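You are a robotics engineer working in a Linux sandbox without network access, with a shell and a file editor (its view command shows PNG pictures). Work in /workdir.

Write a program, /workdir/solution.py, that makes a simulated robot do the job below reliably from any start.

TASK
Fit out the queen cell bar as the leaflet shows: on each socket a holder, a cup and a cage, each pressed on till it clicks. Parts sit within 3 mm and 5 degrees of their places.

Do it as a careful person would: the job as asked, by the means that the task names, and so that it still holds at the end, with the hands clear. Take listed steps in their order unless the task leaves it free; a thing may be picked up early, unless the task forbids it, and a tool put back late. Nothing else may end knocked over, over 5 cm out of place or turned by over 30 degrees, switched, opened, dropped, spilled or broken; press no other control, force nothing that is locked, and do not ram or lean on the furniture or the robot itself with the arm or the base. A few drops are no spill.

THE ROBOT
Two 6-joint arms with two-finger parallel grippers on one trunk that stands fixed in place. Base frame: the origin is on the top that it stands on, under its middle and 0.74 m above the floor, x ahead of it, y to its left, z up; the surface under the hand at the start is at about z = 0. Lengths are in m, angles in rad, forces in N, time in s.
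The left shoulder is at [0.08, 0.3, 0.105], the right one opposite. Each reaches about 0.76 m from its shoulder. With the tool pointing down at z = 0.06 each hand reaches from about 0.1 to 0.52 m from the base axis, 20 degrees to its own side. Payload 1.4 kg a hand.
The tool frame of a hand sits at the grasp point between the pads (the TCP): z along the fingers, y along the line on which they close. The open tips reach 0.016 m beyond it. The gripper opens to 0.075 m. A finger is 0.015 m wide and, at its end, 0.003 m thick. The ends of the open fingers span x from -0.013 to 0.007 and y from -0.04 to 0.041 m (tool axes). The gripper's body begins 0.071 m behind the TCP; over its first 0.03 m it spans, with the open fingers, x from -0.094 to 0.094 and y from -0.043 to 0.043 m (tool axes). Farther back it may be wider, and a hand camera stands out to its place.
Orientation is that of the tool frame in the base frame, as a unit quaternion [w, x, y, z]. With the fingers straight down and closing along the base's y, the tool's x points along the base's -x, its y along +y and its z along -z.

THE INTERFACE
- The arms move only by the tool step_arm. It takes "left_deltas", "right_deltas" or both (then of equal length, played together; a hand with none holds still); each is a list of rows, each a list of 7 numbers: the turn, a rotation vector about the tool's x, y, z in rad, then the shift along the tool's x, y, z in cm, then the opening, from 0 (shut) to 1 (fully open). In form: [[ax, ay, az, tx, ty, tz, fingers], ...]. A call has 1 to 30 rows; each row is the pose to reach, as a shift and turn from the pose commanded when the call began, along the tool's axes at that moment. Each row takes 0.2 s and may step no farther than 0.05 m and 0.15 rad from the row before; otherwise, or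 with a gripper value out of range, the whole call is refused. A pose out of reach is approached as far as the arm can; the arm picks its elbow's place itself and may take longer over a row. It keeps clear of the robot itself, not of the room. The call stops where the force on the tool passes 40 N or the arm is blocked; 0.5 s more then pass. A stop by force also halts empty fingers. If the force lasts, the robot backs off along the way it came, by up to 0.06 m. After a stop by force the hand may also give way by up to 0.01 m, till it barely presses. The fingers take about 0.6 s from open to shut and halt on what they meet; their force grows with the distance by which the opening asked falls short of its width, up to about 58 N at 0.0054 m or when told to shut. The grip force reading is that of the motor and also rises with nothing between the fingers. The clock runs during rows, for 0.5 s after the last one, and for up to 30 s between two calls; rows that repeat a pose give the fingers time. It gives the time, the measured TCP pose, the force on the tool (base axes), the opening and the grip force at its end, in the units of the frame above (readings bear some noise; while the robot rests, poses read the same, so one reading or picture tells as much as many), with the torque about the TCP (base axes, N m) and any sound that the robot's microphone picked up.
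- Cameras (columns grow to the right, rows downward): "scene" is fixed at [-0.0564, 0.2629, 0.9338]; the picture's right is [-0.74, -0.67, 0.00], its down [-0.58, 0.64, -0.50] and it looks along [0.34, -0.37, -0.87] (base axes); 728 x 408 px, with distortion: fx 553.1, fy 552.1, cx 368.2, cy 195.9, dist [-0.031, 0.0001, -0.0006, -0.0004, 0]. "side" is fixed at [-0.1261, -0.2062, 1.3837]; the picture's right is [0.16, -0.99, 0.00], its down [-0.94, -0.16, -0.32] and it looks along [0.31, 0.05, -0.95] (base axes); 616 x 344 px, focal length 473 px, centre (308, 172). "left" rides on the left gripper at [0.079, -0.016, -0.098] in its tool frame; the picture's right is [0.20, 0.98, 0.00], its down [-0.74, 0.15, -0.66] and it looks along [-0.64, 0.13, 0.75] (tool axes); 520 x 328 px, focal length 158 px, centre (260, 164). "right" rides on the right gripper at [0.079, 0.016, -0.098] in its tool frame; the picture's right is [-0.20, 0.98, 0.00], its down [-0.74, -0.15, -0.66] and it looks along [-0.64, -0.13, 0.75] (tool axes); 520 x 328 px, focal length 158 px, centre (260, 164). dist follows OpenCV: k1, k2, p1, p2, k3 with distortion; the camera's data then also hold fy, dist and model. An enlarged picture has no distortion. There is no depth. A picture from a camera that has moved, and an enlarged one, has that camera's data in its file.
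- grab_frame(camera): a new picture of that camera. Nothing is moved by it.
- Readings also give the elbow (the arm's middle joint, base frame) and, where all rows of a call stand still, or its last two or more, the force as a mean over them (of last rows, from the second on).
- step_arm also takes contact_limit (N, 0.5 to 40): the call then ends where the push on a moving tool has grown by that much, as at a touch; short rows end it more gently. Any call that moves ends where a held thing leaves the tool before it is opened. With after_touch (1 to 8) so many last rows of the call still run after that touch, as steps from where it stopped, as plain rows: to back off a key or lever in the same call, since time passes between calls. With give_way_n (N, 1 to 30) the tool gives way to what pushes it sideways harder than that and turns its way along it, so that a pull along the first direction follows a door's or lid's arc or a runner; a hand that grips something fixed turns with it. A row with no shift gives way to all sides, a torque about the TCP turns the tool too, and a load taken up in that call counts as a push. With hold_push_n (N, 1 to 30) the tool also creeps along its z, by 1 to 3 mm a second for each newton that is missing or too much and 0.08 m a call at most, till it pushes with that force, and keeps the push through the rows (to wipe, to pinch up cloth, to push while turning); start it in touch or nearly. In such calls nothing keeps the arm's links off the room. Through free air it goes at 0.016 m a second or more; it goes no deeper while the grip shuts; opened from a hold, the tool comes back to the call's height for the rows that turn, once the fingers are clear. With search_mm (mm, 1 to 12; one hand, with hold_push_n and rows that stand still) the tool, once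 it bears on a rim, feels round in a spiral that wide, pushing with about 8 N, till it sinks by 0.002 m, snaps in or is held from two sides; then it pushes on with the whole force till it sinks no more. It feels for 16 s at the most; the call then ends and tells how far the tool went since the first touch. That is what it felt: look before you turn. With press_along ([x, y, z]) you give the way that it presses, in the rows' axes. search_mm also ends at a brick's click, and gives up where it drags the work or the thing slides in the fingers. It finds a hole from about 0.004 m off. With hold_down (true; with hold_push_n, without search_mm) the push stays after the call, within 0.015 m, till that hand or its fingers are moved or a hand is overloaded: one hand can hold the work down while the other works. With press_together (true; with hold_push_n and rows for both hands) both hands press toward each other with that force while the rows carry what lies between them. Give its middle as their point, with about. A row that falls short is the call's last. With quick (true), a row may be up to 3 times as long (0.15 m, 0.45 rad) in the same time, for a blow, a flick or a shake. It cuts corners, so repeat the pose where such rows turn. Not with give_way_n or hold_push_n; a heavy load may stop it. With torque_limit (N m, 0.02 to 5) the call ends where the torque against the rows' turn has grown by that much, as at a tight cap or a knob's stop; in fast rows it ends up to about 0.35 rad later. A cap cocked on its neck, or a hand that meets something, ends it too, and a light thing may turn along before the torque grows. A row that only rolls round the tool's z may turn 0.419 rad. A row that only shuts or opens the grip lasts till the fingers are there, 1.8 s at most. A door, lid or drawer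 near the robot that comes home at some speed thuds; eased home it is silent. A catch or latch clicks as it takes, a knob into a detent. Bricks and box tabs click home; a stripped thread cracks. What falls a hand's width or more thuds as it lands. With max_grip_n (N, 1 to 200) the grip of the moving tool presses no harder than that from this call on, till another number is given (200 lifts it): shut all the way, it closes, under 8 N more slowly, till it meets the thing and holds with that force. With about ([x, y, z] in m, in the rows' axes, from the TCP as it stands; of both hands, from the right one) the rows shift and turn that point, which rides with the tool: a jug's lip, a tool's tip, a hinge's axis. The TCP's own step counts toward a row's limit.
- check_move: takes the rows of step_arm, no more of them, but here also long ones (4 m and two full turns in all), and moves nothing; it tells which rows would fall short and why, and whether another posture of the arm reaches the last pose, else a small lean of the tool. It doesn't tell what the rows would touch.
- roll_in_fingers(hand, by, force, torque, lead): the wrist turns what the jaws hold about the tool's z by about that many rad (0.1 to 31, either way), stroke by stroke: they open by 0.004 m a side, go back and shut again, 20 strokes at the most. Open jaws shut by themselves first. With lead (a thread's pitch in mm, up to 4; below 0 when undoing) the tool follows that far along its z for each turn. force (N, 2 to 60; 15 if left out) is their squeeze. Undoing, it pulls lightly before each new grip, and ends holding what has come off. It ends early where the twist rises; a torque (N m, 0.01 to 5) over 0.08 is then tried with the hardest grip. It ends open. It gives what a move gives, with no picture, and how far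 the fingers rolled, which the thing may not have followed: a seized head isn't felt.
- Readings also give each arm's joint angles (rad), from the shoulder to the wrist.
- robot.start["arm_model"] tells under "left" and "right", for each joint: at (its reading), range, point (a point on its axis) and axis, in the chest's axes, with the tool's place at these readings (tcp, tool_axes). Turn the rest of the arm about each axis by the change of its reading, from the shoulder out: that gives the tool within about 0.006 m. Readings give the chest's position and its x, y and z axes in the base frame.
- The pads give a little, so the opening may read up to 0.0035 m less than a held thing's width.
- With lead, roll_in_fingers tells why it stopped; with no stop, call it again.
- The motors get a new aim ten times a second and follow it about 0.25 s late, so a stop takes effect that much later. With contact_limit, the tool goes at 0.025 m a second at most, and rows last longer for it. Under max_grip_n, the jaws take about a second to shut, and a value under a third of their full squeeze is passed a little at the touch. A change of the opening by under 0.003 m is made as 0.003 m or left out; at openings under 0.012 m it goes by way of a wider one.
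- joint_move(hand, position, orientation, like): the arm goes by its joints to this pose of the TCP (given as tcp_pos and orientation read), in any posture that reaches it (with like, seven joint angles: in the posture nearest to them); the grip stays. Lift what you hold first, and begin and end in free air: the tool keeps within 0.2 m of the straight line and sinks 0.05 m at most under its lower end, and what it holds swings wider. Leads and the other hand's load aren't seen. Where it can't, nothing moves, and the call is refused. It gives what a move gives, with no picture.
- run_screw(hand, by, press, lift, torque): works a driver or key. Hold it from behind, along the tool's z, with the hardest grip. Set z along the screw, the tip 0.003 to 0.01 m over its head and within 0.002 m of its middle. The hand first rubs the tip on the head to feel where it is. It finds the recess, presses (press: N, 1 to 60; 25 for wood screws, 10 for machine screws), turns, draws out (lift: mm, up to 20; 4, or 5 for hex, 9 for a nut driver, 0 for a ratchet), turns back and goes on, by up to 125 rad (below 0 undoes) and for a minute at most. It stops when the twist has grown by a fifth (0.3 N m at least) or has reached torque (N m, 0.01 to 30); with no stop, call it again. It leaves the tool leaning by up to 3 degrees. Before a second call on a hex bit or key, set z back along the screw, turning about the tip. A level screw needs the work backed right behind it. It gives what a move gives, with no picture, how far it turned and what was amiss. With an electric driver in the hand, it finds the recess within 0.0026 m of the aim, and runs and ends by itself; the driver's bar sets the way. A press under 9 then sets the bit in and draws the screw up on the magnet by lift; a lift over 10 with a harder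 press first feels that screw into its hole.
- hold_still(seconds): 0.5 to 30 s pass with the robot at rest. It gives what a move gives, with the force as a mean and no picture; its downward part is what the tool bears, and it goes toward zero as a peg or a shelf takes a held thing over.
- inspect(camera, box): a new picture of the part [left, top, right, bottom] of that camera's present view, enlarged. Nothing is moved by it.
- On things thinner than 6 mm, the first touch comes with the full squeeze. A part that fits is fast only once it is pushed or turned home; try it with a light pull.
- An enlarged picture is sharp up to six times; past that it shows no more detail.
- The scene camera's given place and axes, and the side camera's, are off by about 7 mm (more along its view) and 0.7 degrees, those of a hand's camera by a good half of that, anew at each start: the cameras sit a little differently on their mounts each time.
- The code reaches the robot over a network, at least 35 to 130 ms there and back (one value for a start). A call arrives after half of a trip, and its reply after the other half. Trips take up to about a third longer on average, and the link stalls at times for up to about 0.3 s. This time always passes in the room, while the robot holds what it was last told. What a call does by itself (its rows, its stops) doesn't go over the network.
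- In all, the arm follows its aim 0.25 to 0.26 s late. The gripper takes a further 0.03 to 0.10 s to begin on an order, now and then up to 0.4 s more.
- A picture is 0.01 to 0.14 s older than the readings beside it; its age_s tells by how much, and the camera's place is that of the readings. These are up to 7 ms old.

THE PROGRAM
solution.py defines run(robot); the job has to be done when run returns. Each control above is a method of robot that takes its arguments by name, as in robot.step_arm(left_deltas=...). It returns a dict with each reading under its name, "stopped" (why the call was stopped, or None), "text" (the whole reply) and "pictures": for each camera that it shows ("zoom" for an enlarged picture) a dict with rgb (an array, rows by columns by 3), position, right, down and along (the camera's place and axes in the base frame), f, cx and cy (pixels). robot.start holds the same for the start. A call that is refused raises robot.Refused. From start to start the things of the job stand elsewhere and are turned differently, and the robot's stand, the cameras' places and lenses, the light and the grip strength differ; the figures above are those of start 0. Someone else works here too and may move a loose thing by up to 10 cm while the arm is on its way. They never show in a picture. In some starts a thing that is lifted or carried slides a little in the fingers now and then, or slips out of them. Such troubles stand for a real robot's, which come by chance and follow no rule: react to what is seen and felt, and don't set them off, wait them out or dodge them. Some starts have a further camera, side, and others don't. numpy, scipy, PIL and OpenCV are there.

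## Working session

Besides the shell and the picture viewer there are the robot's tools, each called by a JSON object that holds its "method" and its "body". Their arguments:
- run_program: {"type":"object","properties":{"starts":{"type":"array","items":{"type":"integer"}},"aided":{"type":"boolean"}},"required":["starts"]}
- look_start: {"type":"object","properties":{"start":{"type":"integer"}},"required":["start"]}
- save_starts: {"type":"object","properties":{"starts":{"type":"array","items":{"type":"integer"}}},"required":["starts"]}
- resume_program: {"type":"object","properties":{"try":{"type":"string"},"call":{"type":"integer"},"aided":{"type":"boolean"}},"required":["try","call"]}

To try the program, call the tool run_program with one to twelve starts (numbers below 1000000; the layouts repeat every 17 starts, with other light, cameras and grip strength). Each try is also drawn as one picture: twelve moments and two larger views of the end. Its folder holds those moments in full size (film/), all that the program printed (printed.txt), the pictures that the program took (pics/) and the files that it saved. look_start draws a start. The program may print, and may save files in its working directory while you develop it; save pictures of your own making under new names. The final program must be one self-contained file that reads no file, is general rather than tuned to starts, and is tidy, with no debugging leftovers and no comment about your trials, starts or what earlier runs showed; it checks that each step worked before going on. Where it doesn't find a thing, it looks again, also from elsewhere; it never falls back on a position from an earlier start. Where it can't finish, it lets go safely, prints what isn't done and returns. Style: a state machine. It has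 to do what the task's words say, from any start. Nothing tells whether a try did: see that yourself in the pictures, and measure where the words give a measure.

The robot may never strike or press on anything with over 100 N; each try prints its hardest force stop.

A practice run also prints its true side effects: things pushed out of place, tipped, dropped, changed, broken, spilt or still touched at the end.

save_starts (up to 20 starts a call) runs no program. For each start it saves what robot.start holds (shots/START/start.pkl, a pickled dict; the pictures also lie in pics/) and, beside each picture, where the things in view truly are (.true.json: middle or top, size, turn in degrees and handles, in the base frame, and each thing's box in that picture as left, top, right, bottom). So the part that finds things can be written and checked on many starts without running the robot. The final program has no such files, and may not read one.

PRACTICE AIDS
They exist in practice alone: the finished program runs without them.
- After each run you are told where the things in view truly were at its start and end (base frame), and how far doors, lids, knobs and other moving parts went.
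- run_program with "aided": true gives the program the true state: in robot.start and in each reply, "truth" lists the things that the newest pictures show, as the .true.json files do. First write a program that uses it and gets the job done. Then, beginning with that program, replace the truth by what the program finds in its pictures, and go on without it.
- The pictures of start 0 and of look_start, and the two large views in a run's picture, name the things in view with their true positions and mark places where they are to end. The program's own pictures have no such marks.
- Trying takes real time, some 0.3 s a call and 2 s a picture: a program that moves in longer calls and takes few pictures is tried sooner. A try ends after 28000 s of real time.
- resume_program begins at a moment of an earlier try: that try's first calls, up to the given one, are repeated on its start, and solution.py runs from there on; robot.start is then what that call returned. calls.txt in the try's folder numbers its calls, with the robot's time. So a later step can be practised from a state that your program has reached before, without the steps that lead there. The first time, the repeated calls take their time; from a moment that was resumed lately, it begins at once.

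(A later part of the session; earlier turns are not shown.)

View /workdir/v/a.png

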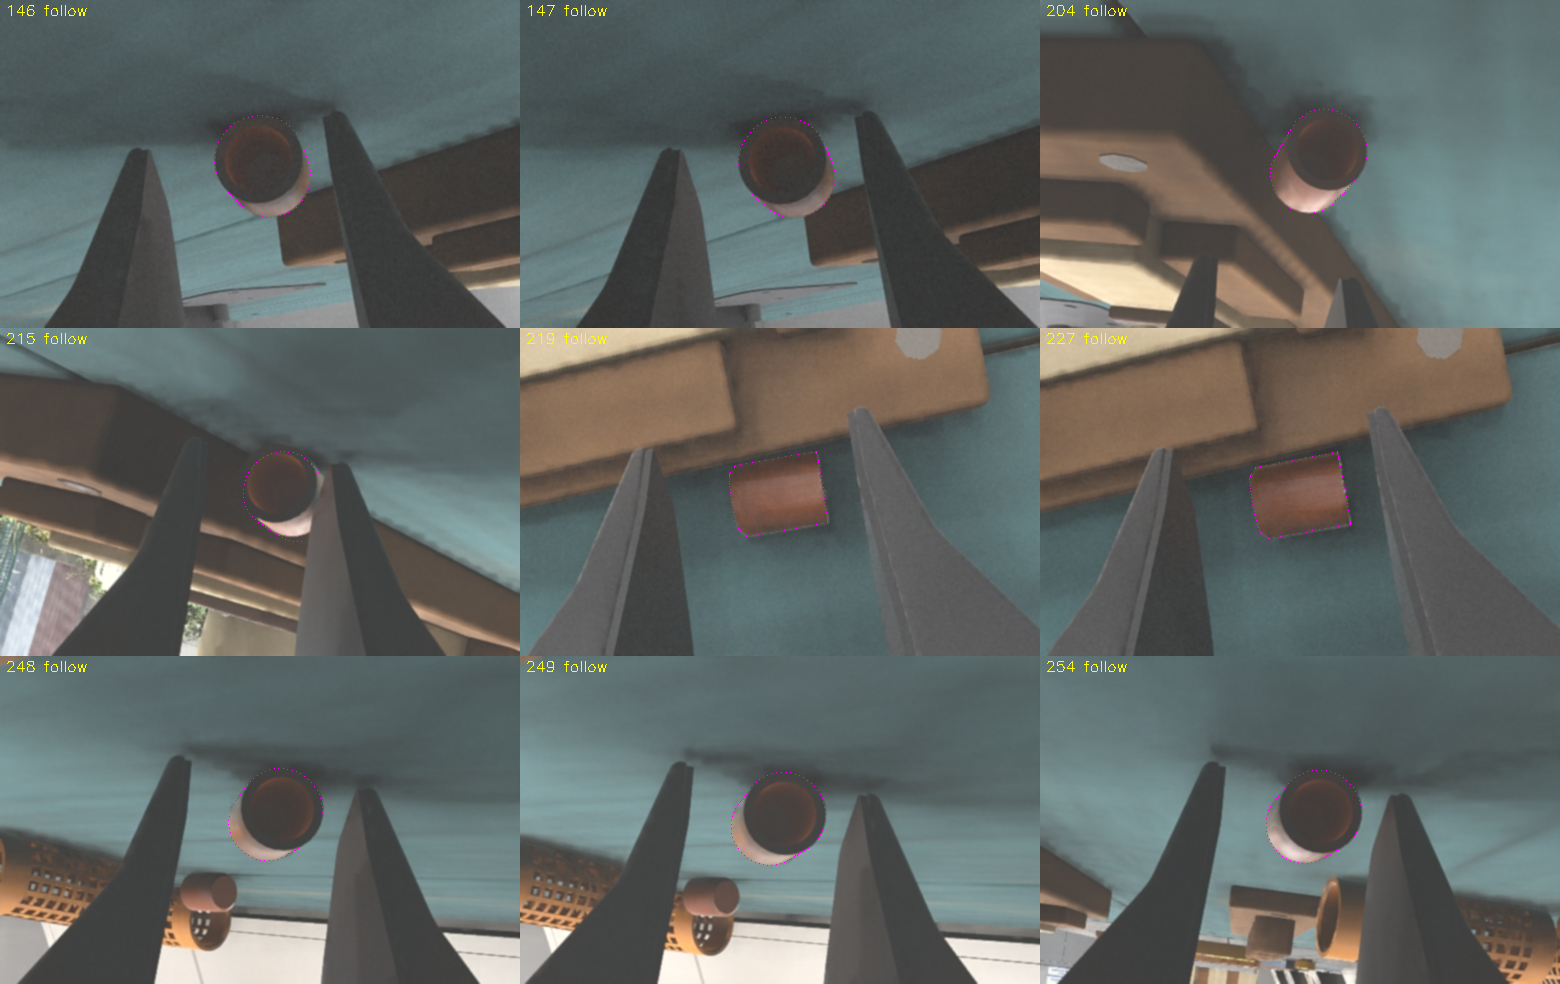

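```bash
cd /workdir && cat src/f_room.py src/g_planner.py
```

```text
# ---------------------------------------------------------------- the room

def hand_spheres(chain, gap, held=None):
    """The gripper, and the part that it holds, as rows of (x, y, z, radius) in the tool frame."""
    rows = []
    for z in (0.0145, 0.006, -0.004, -0.015, -0.028, -0.045):
        r = finger_thickness(z) / 2
        rows += [(x, side * (gap / 2 + r), z, r)
                 for x in np.linspace(0.007 - r, finger_back(z) + 1.4 * r, 3) for side in (-1, 1)]
    rows += [(x, y, -0.071, 0.010) for x in (0.0, -0.03, -0.06, -0.09) for y in (-0.036, 0.0, 0.036)]
    rows += [(x, y, -0.092, 0.018) for x in (-0.008, -0.08) for y in (-0.026, 0.026)]
    rows += [(-0.044, 0.0, z, 0.036) for z in (-0.105, -0.135, -0.165)]
    camera = np.array([0.087, np.sign(chain.given_mount[0][1]) * 0.017, -0.107])
    rows += [(*camera, 0.025), (0.05, camera[1] / 2, -0.115, 0.022), (0.015, 0.0, -0.115, 0.022)]
    if held:
        ends = np.linspace(-1, 1, 4) * (held.kind.length / 2 - 0.7 * held.kind.radius)
        rows += [(*(held.centre + held.axis * end), held.kind.radius) for end in ends]
    return np.array(rows)


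def cylinder(start, end, radius, overhang=0.0):
    return np.r_[(start + end) / 2, unit(end - start), np.linalg.norm(end - start) / 2 + overhang, radius]


def cylinder_distance(points, cylinders):
    """Signed distance from each point to the nearest of these cylinders."""
    if not len(cylinders):
        return np.ones(points.shape[:-1])
    cylinders, flat = np.array(cylinders, np.float32), points.reshape(-1, 3).astype(np.float32)
    centres, axes = cylinders[:, :3], cylinders[:, 3:6]
    along = axes @ flat.T - (centres * axes).sum(1)[:, None]
    square = (flat ** 2).sum(1) - 2 * centres @ flat.T + (centres ** 2).sum(1)[:, None]
    radial = np.sqrt(np.maximum(square - along ** 2, 0)) - cylinders[:, 7:]
    return corner_distance(radial, np.abs(along) - cylinders[:, 6:7]).min(0).reshape(points.shape[:-1])


def upper_arm_distance(points, joints):
    """From points to the middle line of the upper arm, for each of a stack of postures."""
    upper, offsets = (joints[:, 2] - joints[:, 1])[:, None], points - joints[:, 1:2]
    share = np.clip((offsets * upper).sum(-1, keepdims=True) / (upper ** 2).sum(-1, keepdims=True), 0, 1)
    return np.linalg.norm(offsets - share * upper, axis=-1)


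def corner_distance(a, b):
    """Signed distance to a body from the distances to two of its faces that meet at right angles."""
    return np.sqrt(np.maximum(a, 0) ** 2 + np.maximum(b, 0) ** 2) + np.minimum(np.maximum(a, b), 0)


class Room:
    """The bar with what is on it, the loose parts, and all else that the arms keep clear of."""

    LOW = 0.022        # height of the cradle and of other flat things
    LEAN = 1.9         # how steeply the leaflet rises behind its foot
    VOXEL = 0.01

    def __init__(self, arms):
        self.arms, self.loose = arms, []
        self.filled = np.zeros(len(Bar.SOCKETS), int)     # how many parts each socket bears

    def chart(self, free, bar):
        """Take the bar's place, and the obstacles from the cells that were seen to be table."""
        self.bar_axes = spun(np.arctan2(bar.axes[1, 0], bar.axes[0, 0]), 2)
        self.sockets = np.r_[bar.centre[:2], Bar.TOP] + np.outer(Bar.SOCKETS, self.bar_axes[:, 0])
        cells = Plan.points(0.0)
        off_bar = np.abs((cells - bar.centre) @ self.bar_axes)[..., :2] - Bar.CRADLE
        blocked = ((free < 0.5) & (off_bar.max(-1) > 0.006)).astype(np.uint8)
        for part in self.loose:
            Plan.draw(blocked, part.centre, part.axis * part.kind.length / 2, part.kind.radius + 0.008, 0)
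        blocked = cv2.morphologyEx(blocked, cv2.MORPH_OPEN, Plan.disc(0.007))
        low = (blocked > 0) | (off_bar.max(-1) < 0.004)
        self.low = (ndimage.distance_transform_edt(~low) - ndimage.distance_transform_edt(low)) * Plan.CELL

        # What is bulky is tall. Walls go on beside the robot; all else rises from its near edge.
        tall = cv2.morphologyEx(blocked, cv2.MORPH_OPEN, np.ones((33, 33))) > 0
        near = Plan.cell(np.array([0.26, 0.0]))[0]
        tall[:near] = tall[near]
        heights, height = np.zeros(Plan.SHAPE), tall[0] * 1.0
        for row in range(Plan.SHAPE[0]):
            heights[row] = height = (height + self.LEAN * Plan.CELL) * tall[row]
        stride = int(self.VOXEL / Plan.CELL + 0.5)
        heights = ndimage.maximum_filter(heights, (1, 21))[::stride, ::stride]
        self.tall = ndimage.distance_transform_edt(heights[..., None] <= np.arange(55) * self.VOXEL) * self.VOXEL

    def part_on(self, socket, kind):
        return Part(kind, self.sockets[socket] + UP * (kind.seat - Bar.TOP), UP)

    def fitted(self):
        """All that stands on the bar."""
        return [self.part_on(k, kind) for k, count in enumerate(self.filled) for kind in KINDS[:count] or (STUD,)]

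    def fixtures(self, arm, socket):
        """The robot's own body, and the stacks on all sockets but the given one."""
        cylinders = [cylinder(np.array([-0.012, 0.0, 0.0]), np.array([-0.012, 0.0, 0.8]), 0.04),
                     cylinder(np.array([0.005, -0.3, 0.035]), np.array([0.005, 0.3, 0.035]), 0.025)]
        for other in self.arms:
            cylinders.append(cylinder(other.chain.base, other.chain.base + UP * 0.15, 0.043))
            if other is not arm:
                tcp, _, joints, _ = other.chain.true_frames(other.home)
                cylinders += [cylinder(joints[1], joints[2], 0.04, 0.03), cylinder(joints[2], joints[3], 0.045, 0.03),
                              cylinder(joints[3], tcp, 0.1, 0.02)]
        for k, count in enumerate(self.filled):
            top = ((STUD,) + KINDS)[count]
            if k != socket:
                cylinders.append(cylinder(self.sockets[k], self.part_on(k, top).centre + UP * top.length / 2, 0.0115))
        return cylinders

    def distances(self, points, fixtures, ignore=None):
        """From points to the firm things, and to the loose and the low ones."""
        voxels = np.moveaxis(points - np.r_[Plan.CORNER, 0], -1, 0) / self.VOXEL
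        firm = ndimage.map_coordinates(self.tall, voxels, order=1, mode="nearest") - 0.008
        parts = [part.cylinder for part in self.loose if part is not ignore]
        low = corner_distance(self.low[Plan.cell(points)], points[..., 2] - self.LOW)
        return np.minimum(firm, cylinder_distance(points, fixtures)), np.minimum(low, cylinder_distance(points, parts))

    def hiddenness(self, arm, postures, targets, ignore, socket):
        """From 0 to 1, how much of a part at each target is hidden from the camera in each posture."""
        p, R, joints, _ = arm.chain.true_frames(postures)
        sight = unit(p + R @ arm.chain.mount()[0] - targets)
        points = targets[:, None] + sight[:, None] * np.arange(0.012, 0.12, 0.007)[:, None]
        firm, loose = self.distances(points, self.fixtures(arm, socket), ignore)
        return ramp(np.min([firm, loose, upper_arm_distance(points, joints) - 0.035], (0, 2)), 0.003, -0.004)

    def clearances(self, arm, postures, spheres, ignore=None, socket=None):
        """For each posture: the arm's distance to the table, to firm things and to loose ones."""
        fixtures, results = self.fixtures(arm, socket), [np.zeros((3, 0))]
        radii = np.r_[spheres[:, 3], 0.04, 0.04, 0.035, 0.035, 0.04]
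        for first in range(0, len(postures), 100):
            p, R, joints, _ = arm.chain.true_frames(postures[first:first + 100])
            hand = p[:, None] + spheres[:, :3] @ R.swapaxes(1, 2)
            links = np.array([[0, 0, 1], [0, 1, 0], [1 / 3, 2 / 3, 0], [2 / 3, 1 / 3, 0], [1, 0, 0]]) @ joints[:, 2:5]
            points = np.concatenate([hand, links], 1)
            firm, loose = self.distances(points, fixtures, ignore)
            own = upper_arm_distance(hand, joints) - np.where(spheres[:, 0] > 0.04, 0.02, 0.035)
            firm[:, :len(spheres)] = np.minimum(firm[:, :len(spheres)], own)
            results.append((np.array([points[..., 2], firm, loose]) - radii).min(-1))
        return np.hstack(results)

    def route(self, arm, goal, spheres):
        """Postures between which the arm goes straight by its joints to goal; None if there is no way."""
        ends = np.array([arm.q, goal])
        at_ends = self.clearances(arm, ends, spheres).min(0)
        weights = np.array([0.35, 0.35, 0.3, 0.2, 0.18, 0.09])     # m of travel for a rad

        def length(a, b):
            return np.linalg.norm((a - b) * weights, axis=-1)

        def safe(a, b, margin):
            steps = np.linspace(0, 1, int(length(a, b).max() / 0.015) + 3)[:, None, None]
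            postures = (a + (b - a) * steps).reshape(-1, 6)
            needed = np.minimum((at_ends[:, None] - 0.004 + 0.25 * length(postures, ends[:, None])).min(0), margin)
            return (self.clearances(arm, postures, spheres).min(0) > needed).reshape(len(steps), -1).all(0)

        if safe(ends[:1], ends[1:], 0.022)[0]:
            return [goal]
        for margin, spread in ((0.022, 0.2), (0.015, 0.35), (0.008, 0.5)):
            stops = []
            for end in ends:
                near = end + RANDOM.normal(0, spread, (250, 6)) * [0.7, 1, 1, 1, 0.7, 1] * RANDOM.uniform(0.4, 1.4, (250, 1))
                near = near[arm.chain.slack(near) > 0.03]
                room = self.clearances(arm, near, spheres).min(0)
                near = near[np.argsort(length(near, end) - 2.5 * np.minimum(room, 0.06))[:30]]
                stops.append(np.vstack([end, near[safe(end[None], near, margin)]]))
            a, b = np.repeat(stops[0], len(stops[1]), 0), np.tile(stops[1], (len(stops[0]), 1))
            order = np.argsort(length(ends[0], a) + length(a, b) + length(b, goal))
            for batch in (order[:10], order[10:40], RANDOM.permutation(order[40:])[:80]):
                good = batch[safe(a[batch], b[batch], margin)] if len(batch) else []
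                if len(good):
                    return [a[good[0]], b[good[0]], goal]
        return None


# ---------------------------------------------------------------- choosing picks and puts

BEARINGS = np.arange(24) * np.pi / 12
TILTS = np.radians([0, 15, -15, 30, -28, 44, -38])
TURNING_TILT = TILTS[5]      # a part taken like this is stood up by tilting the tool the other way
HOVER, SOCKET_HOVER = 0.045, 0.03


class Stance:
    """A pose of one arm's tool that is approached from rise above it."""

    def __init__(self, arm=None, p=None, R=None, gap=None, rise=None, cost=np.inf, socket=None):
        self.arm, self.p, self.R, self.gap, self.rise, self.cost, self.socket = arm, p, R, gap, rise, cost, socket

    def hover(self):
        return self.arm.chain.readings_for(self.arm.above(self.p, self.R, self.rise), self.R)

    def is_clear(self, leeway=0.0):
        return self.arm.clear_of_body(self.p, self.R, self.rise, leeway)


def headroom(held, R):
    """How far the tool must rise for its fingertips to be well over the part that they are on."""
    return max(HOVER, R[2] @ (held.centre - TIP * [0, 0, 1]) + held.kind.lowest(R @ held.axis) + 0.025)


def grasp_point(kind, centre, axis, R, gap, offset=0.0):
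    """Where the TCP goes to take a part with the tool's axes at R.

    The grip is offset from the usual one: toward the camera on a lying part, downward on a standing one.
    """
    x, y = R[..., 0], R[..., 1]
    down = unit(y * y[..., 2:] - UP)
    slope = (down * x).sum(-1)
    pad = np.interp(slope, [-0.57, 0, 0.57], [-0.004, 0.0005, 0.006])
    corner = np.maximum((0.007 - pad) * slope, (-0.005 - pad) * slope)
    lying = np.minimum(kind.radius - kind.tips[1], kind.radius - 0.0005 - (gap / 2 + 0.002) * np.abs(y[..., 2]))
    depth = np.where(is_standing(axis), kind.length / 2 - kind.tips[0], lying) - corner
    along = (-UP if is_standing(axis) else axis * np.sign(x @ axis)[..., None]) * np.asarray(offset)[..., None]
    return centre + along + down * depth[..., None] - x * pad[..., None] - R[..., 2] * 0.0165


def tilt_for(held, pitch):
    """The tool's tilt at which a held part leans by pitch from upright toward the camera."""
    return wrapped(pitch - np.arctan2(held.axis[0], -held.axis[2]))


class Planner:
    """Finds the cheapest next move for one kind of part, in the room as it is now.

    A part goes onto its socket from a standing start, so one that lies is first stood up on a
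    free spot; one that can't be stood up as it lies is first laid down another way.
    """

    STEP = 3.0       # what one more pick and put costs

    def __init__(self, room, kind, shunned, tries):
        self.room, self.kind, self.shunned = room, kind, shunned
        self.gap = 2 * kind.radius + 0.012
        self.sockets = np.flatnonzero(room.filled == KINDS.index(kind))
        self.reluctance = 8 * self.STEP * (tries[self.sockets] - tries[self.sockets].min())
        grid = np.mgrid[0.11:0.48:0.028, -0.62:0.62:0.028, 0.008:0.009].reshape(3, -1).T
        space = np.minimum(*room.distances(grid, room.fixtures(room.arms[0], None)))
        self.spots = grid[space > 0.022 + kind.length / 3] * [1, 1, 0]
        self.detour = 2.0 * np.linalg.norm(self.spots[:, None] - room.sockets[self.sockets], axis=-1).min(1)

    def rate(self, arm, p, R, gap, rise, ignore=None, socket=None, watched=None):
        """The cost of each of these poses, from what it comes near and how well the watched point shows.

        It is infinite where the pose can't be taken.
        """
        postures = arm.chain.readings_for(np.array([p, arm.above(p, R, rise)]), R)
        slack = (arm.chain.slack(postures) + [[0.0], [0.02]]).min(0)
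        cost, reached = np.full(len(p), np.inf), slack > 0.035
        spheres = hand_spheres(arm.chain, gap)
        table, firm, loose = self.room.clearances(arm, postures[0, reached], spheres, ignore, socket)
        cost[reached] = (ramp(slack[reached], 0.2, 0.03) + 1.5 * ramp(firm, 0.02, 0) + ramp(loose, 0.007, 0)
                         + 8 * ramp(loose, 0, -0.006) + np.where((table > -0.001) & (firm > 0) & (loose > -0.008), 0, np.inf))
        if watched is not None:
            reached = cost < np.inf
            targets = np.broadcast_to(watched, p.shape)[reached]
            cost[reached] += 4 * self.STEP * self.room.hiddenness(arm, postures[0, reached], targets, ignore, socket)
        for other, posture, barred in self.shunned:
            if other is arm:
                distance = np.linalg.norm(postures[1, reached] - posture, axis=1)
                cost[reached] += (np.where(distance < 0.07, np.inf, np.exp(-(distance / 0.3) ** 2)) if barred
                                  else 3 * np.exp(-(distance / 0.2) ** 2))
        return cost

    def insertion(self, arm, held):
        """The best way to press a held part onto a socket that the robot finds clear of its body."""
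        tilt, best = tilt_for(held, 0.0), Stance()
        if not TILTS.min() - 0.1 < tilt < TILTS.max() or abs(held.axis[1]) > 0.1:
            return best
        bearings = np.arange(48) * np.pi / 24
        R = tool_axes(bearings, tilt)
        seats = [self.room.part_on(socket, self.kind) for socket in self.sockets]
        costs = np.array([self.rate(arm, seat.centre - R @ held.centre, R, self.gap, SOCKET_HOVER, socket=socket,
                                    watched=seat.ends[0] + UP * 0.012) for socket, seat in zip(self.sockets, seats)])
        costs += 0.6 * np.abs(heading(bearings) @ self.room.bar_axes[:, 0]) + 12 * max(abs(tilt) - 0.07, 0)
        costs += self.reluctance[:, None]
        for i, k in zip(*np.unravel_index(np.argsort(costs, axis=None), costs.shape)):
            if costs[i, k] >= best.cost:
                break
            stance = Stance(arm, seats[i].centre - R[k] @ held.centre, R[k], self.gap, SOCKET_HOVER, costs[i, k], self.sockets[i])
            if not stance.is_clear(0.004):
                stance.cost += self.STEP if stance.is_clear(0.001) else np.inf
            best = min(best, stance, key=lambda stance: stance.cost)
        if self.kind is CAGE and best.cost < np.inf:      # it may have to be tried on every socket
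            best.cost += np.clip(costs.min(1)[self.reluctance == 0] - best.cost, 0, self.STEP).mean()
        return best

    def grip(self, axis, tilt, offset):
        """How a part sits in the tool that takes it so."""
        part, R = Part(self.kind, np.zeros(3), axis), tool_axes(0.0, tilt)
        return part.in_tool(grasp_point(self.kind, part.centre, axis, R, self.gap, offset), R)

    def over_spots(self, arm, held, tilt, spots, picking=True):
        """Poses, by spot and bearing, in which a held part rests on the table; and their costs."""
        R = tool_axes(BEARINGS, tilt)
        p = spots[:, None] + UP * self.kind.lowest(R[0] @ held.axis) - R @ held.centre
        spheres = hand_spheres(arm.chain, self.gap)
        short = max(0.0, (spheres[:, 3] - spheres[:, :3] @ R[0, 2]).max() - p[0, 0, 2])
        p[..., 2] += short
        watched = (p + R @ held.centre).reshape(-1, 3) if picking else None
        cost = self.rate(arm, p.reshape(-1, 3), np.tile(R, (len(spots), 1, 1)), self.gap, headroom(held, R[0]), watched=watched)
        return p, R, cost.reshape(p.shape[:2]) + (150 * short if short < 0.007 else np.inf)

    @cached_property
    def from_standing(self):
        """What it costs to fit a part that stands on each spot."""
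        costs, tilts = [], np.tile(TILTS, len(self.kind.drops))
        grips = [self.grip(UP, tilt, drop) for drop in self.kind.drops for tilt in TILTS]
        for arm in self.room.arms:
            fits = np.array([self.insertion(arm, grip).cost for grip in grips]) + np.arange(len(grips)) // len(TILTS)
            picks = {k: self.over_spots(arm, grips[k], tilts[k], self.spots)[2].min(1) + abs(tilts[k])
                     for k in np.argsort(fits)[:1 if fits[0] < 2 else 3] if fits[k] < np.inf}
            if picks:
                costs.append(np.min([pick + fits[k] for k, pick in picks.items()], 0))
                if 0 not in picks:
                    costs.append(self.over_spots(arm, grips[0], 0.0, self.spots)[2].min(1) + self.STEP + costs[-1].min())
        return np.min(costs + [np.full(len(self.spots), np.inf)], 0) + self.detour

    @cached_property
    def from_lying(self):
        """The same for a part that lies on each spot with its top toward each bearing."""
        grip = self.grip(heading(0.0), TURNING_TILT, self.kind.offsets[0])
        return np.min([self.over_spots(arm, grip, TURNING_TILT, self.spots)[2] + TURNING_TILT
                       + self.standing_up(arm, grip).cost for arm in self.room.arms], 0) + self.detour[:, None]

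    def best_spot(self, arm, held, tilt, ahead):
        """The best put on the table at this tilt, given the cost ahead by spot and bearing."""
        best, order = Stance(), np.argsort(ahead.min(1))
        for first in range(0, len(order), 30):
            spots = order[first:first + 30]
            if ahead[spots[0]].min() + self.STEP + 0.3 >= best.cost:
                break
            p, R, cost = self.over_spots(arm, held, tilt, self.spots[spots], picking=False)
            cost += ahead[spots] + self.STEP
            spot, bearing = np.unravel_index(cost.argmin(), cost.shape)
            if cost.min() < best.cost:
                best = Stance(arm, p[spot, bearing], R[bearing], self.gap, headroom(held, R[0]), cost.min())
        return best

    def standing_tilt(self, held):
        """The tilt at which to stand a held part on the table, and how far from upright it is then."""
        tilt = np.clip(tilt_for(held, 0.0), self.kind.least_tilt, TURNING_TILT)
        return tilt, angle_between(tool_axes(0.0, tilt) @ held.axis, UP)

    def standing_up(self, arm, held):
        tilt, lean = self.standing_tilt(held)
        if lean > self.kind.most_lean:
            return Stance()
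        return self.best_spot(arm, held, tilt, self.from_standing[:, None] + 3 * lean)

    def laying_down(self, arm, held):
        tilts = np.radians(np.arange(-38, 45, 2))
        slopes = np.abs((tool_axes(0.0, tilts) @ held.axis)[:, 2])
        k = np.argmin(slopes + 0.02 * np.abs(tilts))
        if slopes[k] > 0.45:
            return Stance()
        axis = tool_axes(0.0, tilts[k]) @ held.axis
        turn = int(np.rint(np.arctan2(axis[1], axis[0]) / BEARINGS[1]))
        return self.best_spot(arm, held, tilts[k], np.roll(self.from_lying, -turn, 1))

    def put(self, arm, held, may_insert=True):
        """The best place for a held part; its cost includes all that is still to do with the part."""
        best = self.insertion(arm, held) if may_insert else Stance()
        for steps, way in enumerate((self.standing_up, self.laying_down), 1):
            if best.cost > steps * self.STEP and len(self.spots):
                best = min(best, way(arm, held), key=lambda stance: stance.cost)
        return best

    def grasps(self, arm, part):
        """The ways in which an arm can take a part, the cheapest for each way of holding it."""
        kind, toward = self.kind, np.arctan2(part.axis[1], part.axis[0])
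        if is_standing(part.axis):
            families = [(BEARINGS, 2 * kind.radius, drop, k, [0.0]) for k, drop in enumerate(kind.drops)]
        else:
            leans = np.radians([0, 10, -10, 18, -18])
            families = [([toward + turn], 2 * kind.radius, offset, 0.6 * (k > 0), leans)
                        for turn in (0, np.pi) for k, offset in enumerate(kind.offsets)]
            if kind is CUP:       # out of a tight place, it is taken by its two faces or by one end
                families.append(([toward + np.pi / 2, toward - np.pi / 2], kind.length, 0.0, 1.5, [0.0]))
                families += [(toward + turn + np.array([0, 0.35, -0.35]), 2 * kind.radius, offset, 2.0, leans)
                             for turn in (0, np.pi) for offset in (0.0065, -0.0065)]
        stances = []
        for bearings, width, offset, extra, leans in families:
            if extra > 1 and any(stance.cost < extra for stance in stances):
                break
            bearing, lean, tilt = (a.ravel() for a in np.meshgrid(bearings, leans, TILTS))
            R = Rotation.from_rotvec(np.outer(lean, part.axis)).as_matrix() @ tool_axes(bearing, tilt)
            for gap, narrow in ((width + 0.012, 0.0), (width + 0.006, 0.7)):
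                p = grasp_point(kind, part.centre, part.axis, R, gap, offset * ((tilt > 0.6) | (kind is CAGE or extra > 0)))
                rise = headroom(part.in_tool(p[0], R[0]), R[0])
                cost = self.rate(arm, p, R, gap, rise, ignore=part, watched=part.centre)
                cost += np.maximum(tilt, -2 * tilt) + (lean * 0.06 / kind.radius) ** 2
                if not is_standing(part.axis):
                    cost += 2 * np.abs(np.sin(2 * (bearing - toward)))
                    cost += self.STEP * ramp(tilt, 0, -0.5) * (part.evidence < 0.3)     # only an end shows which is its top
                for k in np.arange(len(TILTS)) + len(TILTS) * cost.reshape(-1, len(TILTS)).argmin(0):
                    if cost[k] < np.inf:
                        stances.append(Stance(arm, p[k], R[k], gap, rise, cost[k] + extra + narrow))
        return stances

    def least_ahead(self, held):
        """A lower bound on what put() costs."""
        tilt, lean = self.standing_tilt(held)
        if lean > self.kind.most_lean:
            return 2 * self.STEP + 1.2
        return min(12 * max(abs(tilt) + lean - 0.07, 0), self.STEP + 0.3 + 3 * lean)

    def pick(self, parts, active):
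        """(part, stance) of the best pick, or None; the arm that is out already is preferred."""
        options = []
        for part in parts:
            for arm in self.room.arms:
                for stance in self.grasps(arm, part):
                    stance.cost += 0.5 * (arm is not active) + np.linalg.norm(stance.p - arm.pose()[0])
                    held = part.in_tool(stance.p, stance.R).between_pads()
                    options.append((stance.cost + self.least_ahead(held), part, stance, held))
        best, least, known = None, np.inf, {}
        for bound, part, stance, held in sorted(options, key=lambda option: option[0]):
            if bound + 0.5 > least:
                break
            key = (stance.arm.side, *np.rint(held.axis * 8), np.rint(held.centre @ held.axis / 0.008))
            if key not in known:
                known[key] = self.put(stance.arm, held).cost
            if stance.cost + known[key] < least:
                best, least = (part, stance), stance.cost + known[key]
        return best
```

```bash
cd /workdir && cat src/a_geometry.py src/d_arm.py
```

```text
import copy
from collections import Counter
from contextlib import suppress
from functools import cached_property

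import cv2
import numpy as np
from scipy import ndimage
from scipy.spatial.transform import Rotation

UP = np.array([0.0, 0.0, 1.0])
TOOL_DOWN = np.diag([-1.0, 1.0, -1.0])
RANDOM = np.random.default_rng(1)


# ---------------------------------------------------------------- geometry

def unit(v):
    v = np.asarray(v, float)
    return v / (np.linalg.norm(v, axis=-1, keepdims=True) + 1e-12)


def skew(v):
    return np.array([[0, -v[2], v[1]], [v[2], 0, -v[0]], [-v[1], v[0], 0]], float)


def rot(v):
    """Rotation matrix of a rotation vector."""
    return cv2.Rodrigues(np.asarray(v, float))[0]


def rotvec(R):
    return Rotation.from_matrix(R).as_rotvec()


def heading(angle):
    return np.stack([np.cos(angle), np.sin(angle), 0.0 * angle], -1)


def wrapped(angle):
    return (angle + np.pi) % (2 * np.pi) - np.pi


def angle_between(a, b):
    return float(np.arccos(np.clip(np.dot(unit(a), unit(b)), -1, 1)))


def turn_onto(a, b):
    """The shortest rotation that takes direction a to direction b."""
    return rot(unit(np.cross(a, b)) * angle_between(a, b))


def is_standing(axis):
    return np.abs(axis[..., 2]) > 0.8


def frame_of(axis):
    """Axes (columns) with z along axis, and x as nearly upward as it can be."""
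    x = UP if abs(axis[2]) < 0.95 else np.array([1.0, 0.0, 0.0])
    x = unit(x - axis * (x @ axis))
    return np.column_stack([x, np.cross(axis, x), axis])


def spun(angle, axis):
    """Rotations by an array of angles about axis 0 (x), 1 (y) or 2 (z)."""
    angle = np.asarray(angle, float)
    R = np.zeros(angle.shape + (3, 3))
    i, j = (axis + 1) % 3, (axis + 2) % 3
    R[..., axis, axis] = 1
    R[..., i, i] = R[..., j, j] = np.cos(angle)
    R[..., j, i] = np.sin(angle)
    R[..., i, j] = -R[..., j, i]
    return R


def applied(R, v):
    return (R @ np.asarray(v)[..., None])[..., 0]


def tool_axes(bearing, tilt):
    """A downward tool whose camera lies toward bearing; a positive tilt lowers the camera."""
    return spun(np.asarray(bearing) - np.pi, 2) @ spun(-np.asarray(tilt), 1) @ TOOL_DOWN


class Chain:
    """One arm's kinematics, and the model of where it truly is at given readings.

    The arm turns about the vertical, pitches at shoulder, elbow and wrist, then leans and rolls
    the tool. Its links are complex numbers (outward + i * upward) in the plane of the arm.
    Joint angles and poses may come as stacks.
    """

    JOINTS = [0, 1, 3, 4, 5, 6]
    GIVE = np.radians([0.0, 0.06, 0.1, 0.35, 0.45, 0.0])     # rad per N m of gravity load
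    PLAY = np.radians([0.09, 0.04, 0.04, 0.08, 0.08, 0.06])  # half the backlash
    # Errors: joint offsets, shift of the base, turn of the camera about the fingertips, give.
    SPREAD = np.r_[0.015, 0.03, 0.04, 0.04, 0.04, 0.04, [0.012] * 3, [0.007] * 3,
                   1e-6, 0.0007, 0.001, 0.003, 0.003, 1e-6]

    def __init__(self, model, chest, picture):
        at, axes = np.array(model["at"])[self.JOINTS], np.array(model["axis"])[self.JOINTS]
        points, tcp = np.array(model["point"])[self.JOINTS] + chest, np.array(model["tcp"]) + chest
        self.low, self.high = np.array(model["range"])[self.JOINTS].T
        self.low[2] = 0.45                   # the elbow stays bent
        self.base = points[0] * [1, 1, 0]
        self.sign = np.sign(axes[0, 2])      # the left arm is the right one's mirror image
        wrist = points[5] + axes[5] * (axes[5] @ (points[4] - points[5]))
        corners = np.vstack([points[1:4], wrist]) - self.base
        corners = corners @ heading(self.sign * at[0]) + 1j * corners[:, 2]
        self.shoulder, self.links = corners[0], np.diff(corners) * np.exp(1j * np.cumsum(at[1:4]))
        self.offset = np.zeros(3)
        tool = self.frames(at)[1]
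        self.offset = tool.T @ (tcp - wrist)
        self.errors = np.zeros(len(self.SPREAD))
        place, camera = camera_of(picture)
        self.given_mount = (tool.T @ (place - tcp), tool.T @ camera)
        self.mount_shift = np.zeros(3)

    def frames(self, q):
        """TCP, tool axes, and the place and axis of each joint."""
        pitches = np.cumsum(q[..., 1:4], -1)
        corners = self.shoulder + np.cumsum(self.links * np.exp(-1j * pitches), -1)
        corners = np.concatenate([0 * corners[..., :1], 0 * corners[..., :1] + self.shoulder,
                                  corners, corners[..., 2:]], -1)
        places = self.base + heading(self.sign * q[..., :1]) * corners.real[..., None] + UP * corners.imag[..., None]
        pitched = spun(self.sign * q[..., 0], 2) @ spun(pitches[..., 2] - np.pi, 1)
        R = pitched @ spun(self.sign * (np.pi / 2 - q[..., 4]), 0) @ spun(-self.sign * q[..., 5], 2) @ TOOL_DOWN
        across = pitched[..., 1]
        axes = np.stack([0 * across + self.sign * UP, across, across, across,
                         -self.sign * pitched[..., 0], self.sign * R[..., 2]], -2)
        return places[..., 5, :] + R @ self.offset, R, places, axes

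    def solve(self, p, R):
        """Joint angles that give a pose; NaN where it is too far."""
        wrist = p - R @ self.offset - self.base
        turn = np.arctan2(wrist[..., 1], wrist[..., 0])
        M = spun(-turn, 2) @ R @ TOOL_DOWN
        pitch = np.arctan2(M[..., 0, 2], M[..., 2, 2]) + np.pi
        upper, fore, hand = self.links
        span = (np.hypot(wrist[..., 0], wrist[..., 1]) + 1j * wrist[..., 2]
                - self.shoulder - hand * np.exp(-1j * pitch))
        cosine = (np.abs(span) ** 2 - abs(upper) ** 2 - abs(fore) ** 2) / (2 * abs(upper * fore))
        elbow = np.arccos(np.where(np.abs(cosine) <= 1, cosine, np.nan)) + np.angle(fore / upper)
        shoulder = np.angle((upper + fore * np.exp(-1j * elbow)) * np.conj(span))
        return np.stack([self.sign * turn, shoulder, elbow, wrapped(pitch - shoulder - elbow),
                         np.pi / 2 + self.sign * np.arcsin(np.clip(M[..., 1, 2], -1, 1)),
                         -self.sign * np.arctan2(M[..., 1, 0], M[..., 1, 1])], -1)

    def slack(self, q):
        """How far the nearest joint is from its stop; -1 for a pose out of reach."""
        return np.nan_to_num(np.minimum(q - self.low, self.high - q).min(-1), nan=-1.0)

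    def jacobian(self, q, point):
        """Motion and turn of a point of the room, carried by the tool, for each joint."""
        _, _, places, axes = self.frames(q + self.bias(q))
        return np.vstack([np.cross(axes, point - self.errors[6:9] - places).T, axes.T])

    def gravity_load(self, q):
        _, R, P, axes = self.frames(q)
        masses = [(1, 1.4, (P[..., 1, :] + P[..., 2, :]) / 2), (2, 1.0, (P[..., 2, :] + P[..., 3, :]) / 2),
                  (3, 0.8, P[..., 4, :]), (5, 0.7, P[..., 5, :] + 0.075 * R[..., 2])]
        load = np.zeros(q.shape)
        for last, mass, centre in masses:
            arm = centre[..., None, :] - P
            load -= 9.8 * mass * (np.arange(6) <= last) * (axes[..., 0] * arm[..., 1] - axes[..., 1] * arm[..., 0])
        return load

    def bias(self, q, lag=0.0):
        """True joint angles less the readings; lag is the way each joint last moved."""
        return self.errors[:6] + (self.GIVE + self.errors[12:]) * self.gravity_load(q) - self.PLAY * lag

    def true_frames(self, q, lag=0.0):
        p, R, places, axes = self.frames(q + self.bias(q, lag))
        return p + self.errors[6:9], R, places + self.errors[6:9], axes

    def pose(self, q, lag=0.0):
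        return self.true_frames(q, lag)[:2]

    def readings_for(self, p, R):
        """The readings at which the tool truly has this pose."""
        true = self.solve(p - self.errors[6:9], R)
        return true - self.bias(true - self.errors[:6])

    def mount(self):
        """The camera's place and axes in the tool frame."""
        turn = rot(self.errors[9:12])
        return TIP + turn @ (self.given_mount[0] + self.mount_shift - TIP), turn @ self.given_mount[1]

    def readings_of(self, picture, near):
        """The joint readings behind a picture's camera data, which has more digits."""
        place, axes = camera_of(picture)
        R = axes @ self.given_mount[1].T
        q = self.solve(place - R @ self.given_mount[0], R)
        return q if np.abs(q - near).max() < 0.02 else near


def camera_of(picture):
    axes = np.column_stack([picture["right"], picture["down"], picture["along"]])
    return np.array(picture["position"], float), Rotation.from_matrix(axes).as_matrix()


# The gripper, in the tool frame. The pads meet in the plane y = 0.
TIP = np.array([0.007, 0.0, 0.016])


def finger_back(z):
    return np.interp(z, [-0.064, -0.053, -0.026, 0.0165], [-0.097, -0.07, -0.046, -0.005])


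def finger_thickness(z):
    return np.interp(z, [-0.064, -0.036, -0.0103, 0.015], [0.025, 0.018, 0.00765, 0.00326])


def in_fingers(points, gap, margin):
    """Which points (tool frame) lie in the fingers or in the body behind them."""
    x, y, z = points[..., 0], np.abs(points[..., 1]), points[..., 2]
    finger = ((z < 0.0165 + margin) & (x > finger_back(z) - 1.4 * margin) & (y > gap / 2 - margin)
              & (y < gap / 2 + finger_thickness(z) + margin))
    return (x < 0.007 + margin) & (z > -0.2) & (finger | ((z < -0.06) & (y < 0.05)))


# ---------------------------------------------------------------- one arm

class Interrupted(Exception):
    """A move that didn't get to its end."""


class Refusal(Interrupted):
    """A move that the robot didn't begin."""


class Arm:
    """Moves one arm in closed loop on its joint readings, and takes its camera's pictures."""

    FRICTION = np.array([0.006, 0.012, 0.016, 0.012, 0.012, 0.012])   # rad that a moving joint trails
    STIFFNESS = np.array([80.0, 80.0, 80.0, 10.0, 10.0, 10.0])        # N m per rad
    FULL_GAP = 0.075

    def __init__(self, robot, side):
        start = robot.start
        self.robot, self.side = robot, side
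        self.lens = start["pictures"][side]
        self.chain = Chain(start["arm_model"][side], np.array(start["chest position"]), self.lens)
        self.white = white_of([self.lens["rgb"]])
        self.trail = {1: self.FRICTION.copy(), -1: self.FRICTION.copy()}
        self.lag, self.clicks, self.gap = np.zeros(6), 0, start[side + "_finger_gap"]
        self.q = np.array(start[side + "_joint angles"])[Chain.JOINTS]
        self.aim, self.opening = self.q.copy(), 1.0
        self.home, self.verdicts = self.posture(0, 0.22, 0.16), {}

    def posture(self, inward, radius, height, tilt=0.0, lean=0.0, roll=0.0):
        """Joint angles with the tool over the table, inward degrees from straight ahead."""
        sign = self.chain.sign
        turn = spun(sign * np.radians(inward), 2)
        R = turn @ spun(-tilt, 1) @ spun(sign * lean, 0) @ spun(sign * roll, 2) @ TOOL_DOWN
        return self.chain.solve(self.chain.base + turn @ [radius, 0, height], R)

    def call(self, control, **arguments):
        try:
            reply = getattr(self.robot, control)(**arguments)
        except self.robot.Refused as refusal:
            trace("REFUSED", control, refusal)  # DEV
            raise Refusal(str(refusal)) from None
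        heard = "".join(line for line in reply["text"].splitlines() if line.startswith("heard"))
        self.clicks += "snap" in heard or "click" in heard
        dev_call(self, control, reply, heard)  # DEV
        if self.side + "_joint angles" in reply:
            q = np.array(reply[self.side + "_joint angles"])[Chain.JOINTS]
            self.lag = np.where(np.abs(q - self.q) > 0.003, np.sign(q - self.q), self.lag)
            self.q, self.gap = q, reply[self.side + "_finger_gap"]
            self.force = reply[self.side + "_force"]  # DEV
        if reply.get("stopped"):
            self.aim = self.q
            raise Interrupted(reply["stopped"])
        return reply

    def pose(self):
        return self.chain.pose(self.q, self.lag)

    def locate(self, point):
        """Where a point of the tool frame is in the room."""
        p, R = self.pose()
        return p + R @ point

    def row(self, posture):
        """The row of step_arm that leads from the present aim to a posture."""
        (p, goal), (R, axes), _, _ = self.chain.frames(np.array([self.aim, posture]))
        return [*rotvec(R.T @ axes).tolist(), *(100 * R.T @ (goal - p)).tolist(), self.opening]

    def above(self, p, R, height):
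        """The place at a height over p. Near the arm's base, the way up bends back, away from the camera."""
        outward, back = (p - self.chain.base) * [1, 1, 0], -unit(R[..., 0] * [1, 1, 0])
        bend = ramp(np.linalg.norm(outward, axis=-1), 0.13, 0.1) * ((outward * back).sum(-1) > 0)
        return p + UP * height + back * (bend * np.clip(1.5 * (height - 0.018), 0, 0.04))[..., None]

    def clear_of_body(self, p, R, rise, leeway=0.0):
        """Whether the robot finds that the tool can come down to a pose, even if that is leeway nearer to it."""
        outward = (p - self.chain.base) * [1, 1, 0]
        if np.linalg.norm(outward) > 0.25:
            return True
        key = (*np.rint(np.r_[p, leeway] * 1000), *np.rint(R.ravel() * 50))
        if key not in self.verdicts:
            places = np.array([self.above(p, R, height) for height in (rise, 0.018, -0.002)])
            down = self.chain.readings_for(places - unit(outward) * leeway, R)
            way = np.linspace(self.aim, np.r_[down[0, 0], self.home[1:4], down[0, 4:]], 4)[1:]
            self.verdicts[key] = self.chain.slack(down).min() > 0 and "short" not in self.call(
                "check_move", **{self.side + "_deltas": [self.row(q) for q in (*way, (way[-1] + down[0]) / 2, *down)]})["text"]
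        return self.verdicts[key]

    def command(self, aim, rest=True):
        aim = np.clip(aim, self.chain.low, self.chain.high)
        p, R, _, _ = self.chain.frames(aim)
        row, before, self.aim = self.row(aim), self.aim, aim
        try:
            self.call("joint_move", hand=self.side, position=p.tolist(), like=np.insert(aim, 2, 0).tolist(),
                      orientation=np.roll(Rotation.from_matrix(R).as_quat(), 1).tolist())
        except Refusal:
            # Close to the robot's body, a short step goes as far as it can.
            if np.linalg.norm(row[:3]) > 0.14 or np.linalg.norm(row[3:6]) > 4.5:
                self.aim = before
                raise
            self.call("step_arm", **{self.side + "_deltas": [row]})
        if rest:
            self.call("hold_still", seconds=0.5)

    def relax(self):
        """Aim where the arm is, so that it neither pushes nor creeps."""
        self.command(self.q)

    def lead(self, way):
        """How far each aim must be ahead of a joint that is to move this way."""
        return (way > 0) * self.trail[1] - (way < 0) * self.trail[-1]

    def shift(self, change):
        way = np.sign(change)
        self.command(np.where(way != 0, self.q + change + self.lead(way), self.q + 0.6 * (self.aim - self.q)))
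        for sign in (1, -1):
            behind = sign * (self.aim - self.q)
            learn = (way == sign) & (np.abs(behind - self.FRICTION) < 0.012)
            self.trail[sign] += 0.5 * learn * (behind - self.trail[sign])

    def go(self, *postures):
        """Go through these postures, straight by the joints from each to the next."""
        stops = [self.q]
        for posture in postures:
            span = np.abs(posture - stops[-1]).max()
            if span > 0.003:
                stops += list(np.linspace(stops[-1], posture, int(span / 0.7) + 2)[1:])
        for stop in stops[1:-1]:
            self.command(stop, rest=False)
        if len(stops) > 1:
            self.shift(np.where(np.abs(stops[-1] - self.q) > 0.003, stops[-1] - self.q, 0.0))

    def place(self, point, target, R, sideways=0.002, upward=0.002, turn=0.025, rounds=3):
        """Bring a point of the tool frame to target, within these tolerances.

        A joint that moves ends a little off, so only those move that are worth it.
        """
        weight = 1 / np.array([sideways, sideways, upward, turn, turn, turn])
        for _ in range(rounds):
            p, now = self.pose()
            miss = weight * np.r_[target - p - now @ point, rotvec(R @ now.T)]
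            if max(np.hypot(*miss[:2]), np.abs(miss[2:]).max()) < 1:
                return
            goal = self.chain.readings_for(target - R @ point, R)
            if np.abs(goal - self.q).max() > 0.06 and self.chain.slack(goal) > 0:
                self.go(goal)
                continue
            J = weight[:, None] * self.chain.jacobian(self.q, p + now @ point)
            options = []
            for moving in np.ndindex((2,) * 6):
                A = J * moving
                change = np.linalg.solve(A.T @ A + 20 * np.eye(6), A.T @ miss) * moving
                change = np.clip(self.q + np.clip(change, -0.1, 0.1), self.chain.low, self.chain.high) - self.q
                options.append((((J @ change - miss) ** 2).sum() + ((0.002 * A) ** 2).sum(), change * moving))
            change = min(options, key=lambda option: option[0])[1]
            if not change.any():
                return
            self.shift(change)

    def rise(self, height):
        """Go up, the first part of the way more exactly."""
        p, R = self.pose()
        for lift in np.arange(height, 0, -0.018)[::-1]:
            self.place(np.zeros(3), self.above(p, R, lift), R, 0.003, 0.003, 0.05, rounds=1)

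    def downward(self, point):
        """The change of the joints that lowers a point by a metre, and the lead that it needs."""
        change = np.linalg.solve(self.chain.jacobian(self.q, self.locate(point)), np.r_[-UP, 0, 0, 0])
        return change, self.lead(np.sign(change) * (np.abs(change) > 0.3))

    def touch(self, point, most):
        """Lower a point of the tool till it is held up; False if it gets farther than most."""
        start, (change, lead) = self.q, self.downward(point)
        heights = [self.locate(point)[2]]
        for depth in np.arange(0.003, most + 0.009, 0.003):
            self.command(start + lead + change * depth)
            heights.append(self.locate(point)[2])
            if len(heights) > 3 and heights[-3] - heights[-1] < 0.002:
                trace("  touch", (np.array(heights) - heights[0]) * 1e3, self.force)  # DEV
                self.command(self.q + lead)
                return True
            if heights[0] - heights[-1] > most:
                break
        trace("  NO touch", (np.array(heights) - heights[0]) * 1e3)  # DEV
        return False

    def push(self, point, line, R, force):
        """Press down on the vertical through line with a point of the tool, the tool's axes kept at R."""
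        here = self.locate(point)
        goal = self.chain.readings_for(np.r_[line[:2], here[2]] - R @ point, R)
        goal = goal if np.abs(goal - self.q).max() < 0.2 else self.q
        torque = self.chain.jacobian(self.q, here)[:3].T @ (-UP * force)
        self.command(goal + self.downward(point)[1] * [0, 1, 1, 0, 0, 0] + torque / self.STIFFNESS)

    def feel_for_hole(self, force):
        """Press straight down, and let the robot feel round till what it holds sinks in."""
        self.relax()
        with suppress(Interrupted):
            self.call("step_arm", **{self.side + "_deltas": [self.row(self.aim)] * 2}, hold_push_n=force,
                      search_mm=3, press_along=(-self.pose()[1][2]).tolist())
        self.aim = self.q

    def fingers(self, gap, squeeze=None):
        options = {"max_grip_n": squeeze} if squeeze else {}
        self.opening = min(gap / self.FULL_GAP, 1.0)
        self.call("step_arm", **{self.side + "_deltas": [self.row(self.aim)] * 3}, **options)

    def picture(self, left, top, width):
        box = [left, top, left + width, top + int(width * 164 / 260 + 0.5)]
        return self.call("inspect", camera=self.side, box=box)["pictures"]["zoom"]

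    def view_of(self, picture):
        self.q = self.chain.readings_of(picture, self.q)
        return View(picture, self.white, self.chain, self.q, self.lag, self.gap)

    def wide_view(self):
        """The whole field of view at twice the resolution."""
        tiles = [[self.picture(x, y, 260) for x in (0, 260)] for y in (0, 164)]
        rgb = np.vstack([np.hstack([tile["rgb"] for tile in row]) for row in tiles])
        return self.view_of({**tiles[0][0], "rgb": rgb})

    def close_view(self, points, margin):
        """An enlarged view of these points with margin (m) around them."""
        p, R = self.pose()
        place, axes = self.chain.mount()
        local = (np.atleast_2d(points) - p - R @ place) @ R @ axes
        depth = np.maximum(local[:, 2:], 0.03)
        uv = local[:, :2] / depth * self.lens["f"] + [self.lens["cx"], self.lens["cy"]]
        pad = margin * self.lens["f"] / depth
        low, high = (uv - pad).min(0), (uv + pad).max(0)
        width = int(np.clip(max((high - low) * [1, 260 / 164]), 87, 520))
        size = np.array([width, int(width * 164 / 260 + 0.5)])
        corner = np.clip(np.rint((low + high - size) / 2), 0, [520, 328] - size).astype(int)
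        return self.view_of(self.picture(int(corner[0]), int(corner[1]), width))
```

```bash
cd /workdir && sed -n 1300,1325p runs/026_start12/calls.txt | cut -c1-260; ls runs/026_start12; ls exp | tail -5; cat exp/e62.py | head -40
```

```text
1300 1152.1 s joint_move
1301 1153.2 s hold_still
1302 1154.0 s joint_move
1303 1155.2 s hold_still
1304 1156.0 s joint_move
1305 1157.1 s hold_still
1306 1157.2 s inspect
1307 1158.1 s joint_move
1308 1159.2 s hold_still
1309 1160.1 s joint_move
1310 1161.2 s hold_still
1311 1162.0 s joint_move
1312 1163.1 s hold_still
1313 1163.3 s inspect
1314 1165.7 s step_arm
1315 1166.6 s joint_move
1316 1167.7 s hold_still
1317 1169.1 s step_arm
1318 1170.0 s joint_move
1319 1171.1 s hold_still
1320 1171.9 s joint_move
1321 1173.0 s hold_still
1322 1173.9 s joint_move
1323 1175.0 s hold_still
1324 1176.8 s step_arm
1325 1177.9 s joint_move
calls.txt
ck
dbg
film
film.png
log.txt
pics
printed.txt
search1440.pkl
search2518.pkl
search2929.pkl
solution.py
start.pkl
survey120.pkl
e60.py
e61.py
e62.py
k1.py
lib.py
def run(robot):
    arm=Arm(robot,'right');arm.go(arm.home);arm.fingers(.035)
    d=pickle.load(open('/workdir/runs/024_start3/ck/'+sorted(os.listdir('/workdir/runs/024_start3/ck'))[0],'rb'))[1]
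    arm.chain.__dict__.update(d['arms'][0]['chain'])
    room=Room([arm,Arm(robot,'left')]);room.sockets=np.array([[.135,-.23-x,.024] for x in Bar.SOCKETS]);room.tall=np.ones((2,2,2));room.low=np.ones(Plan.SHAPE)
    out=[]
    for kind in KINDS:
      gap=2*kind.radius+.012
      room.filled[:]=KINDS.index(kind)
      for drop in kind.drops:
        for socket in (3,4):
          for t in TILTS:
            R=tool_axes(BEARINGS,t);c=room.part_on(socket,kind).centre;p=grasp_point(kind,c,UP,R,gap,drop)
            q=arm.chain.readings_for(p,R);ok=arm.chain.slack(q)>.02
            cl=np.full((3,24),-1.);cl[:,ok]=room.clearances(arm,q[ok],hand_spheres(arm.chain,gap),None,socket)
            for k in np.flatnonzero((cl[1]>-.003)&(cl[2]>-.008)):
                if socket==4 and k%2: continue
                row=[arm.clear_of_body(p[k]+UP*h,R[k],g,l) for h,g,l in ((0,gap,0),(0,gap,.004),(.03,gap,0),(0,0.,0))]
                out.append((kind.name,drop,socket,np.degrees(t),k*15,cl[1,k],row))
    pickle.dump(out,open('self.pkl','wb'));print(len(out))
```

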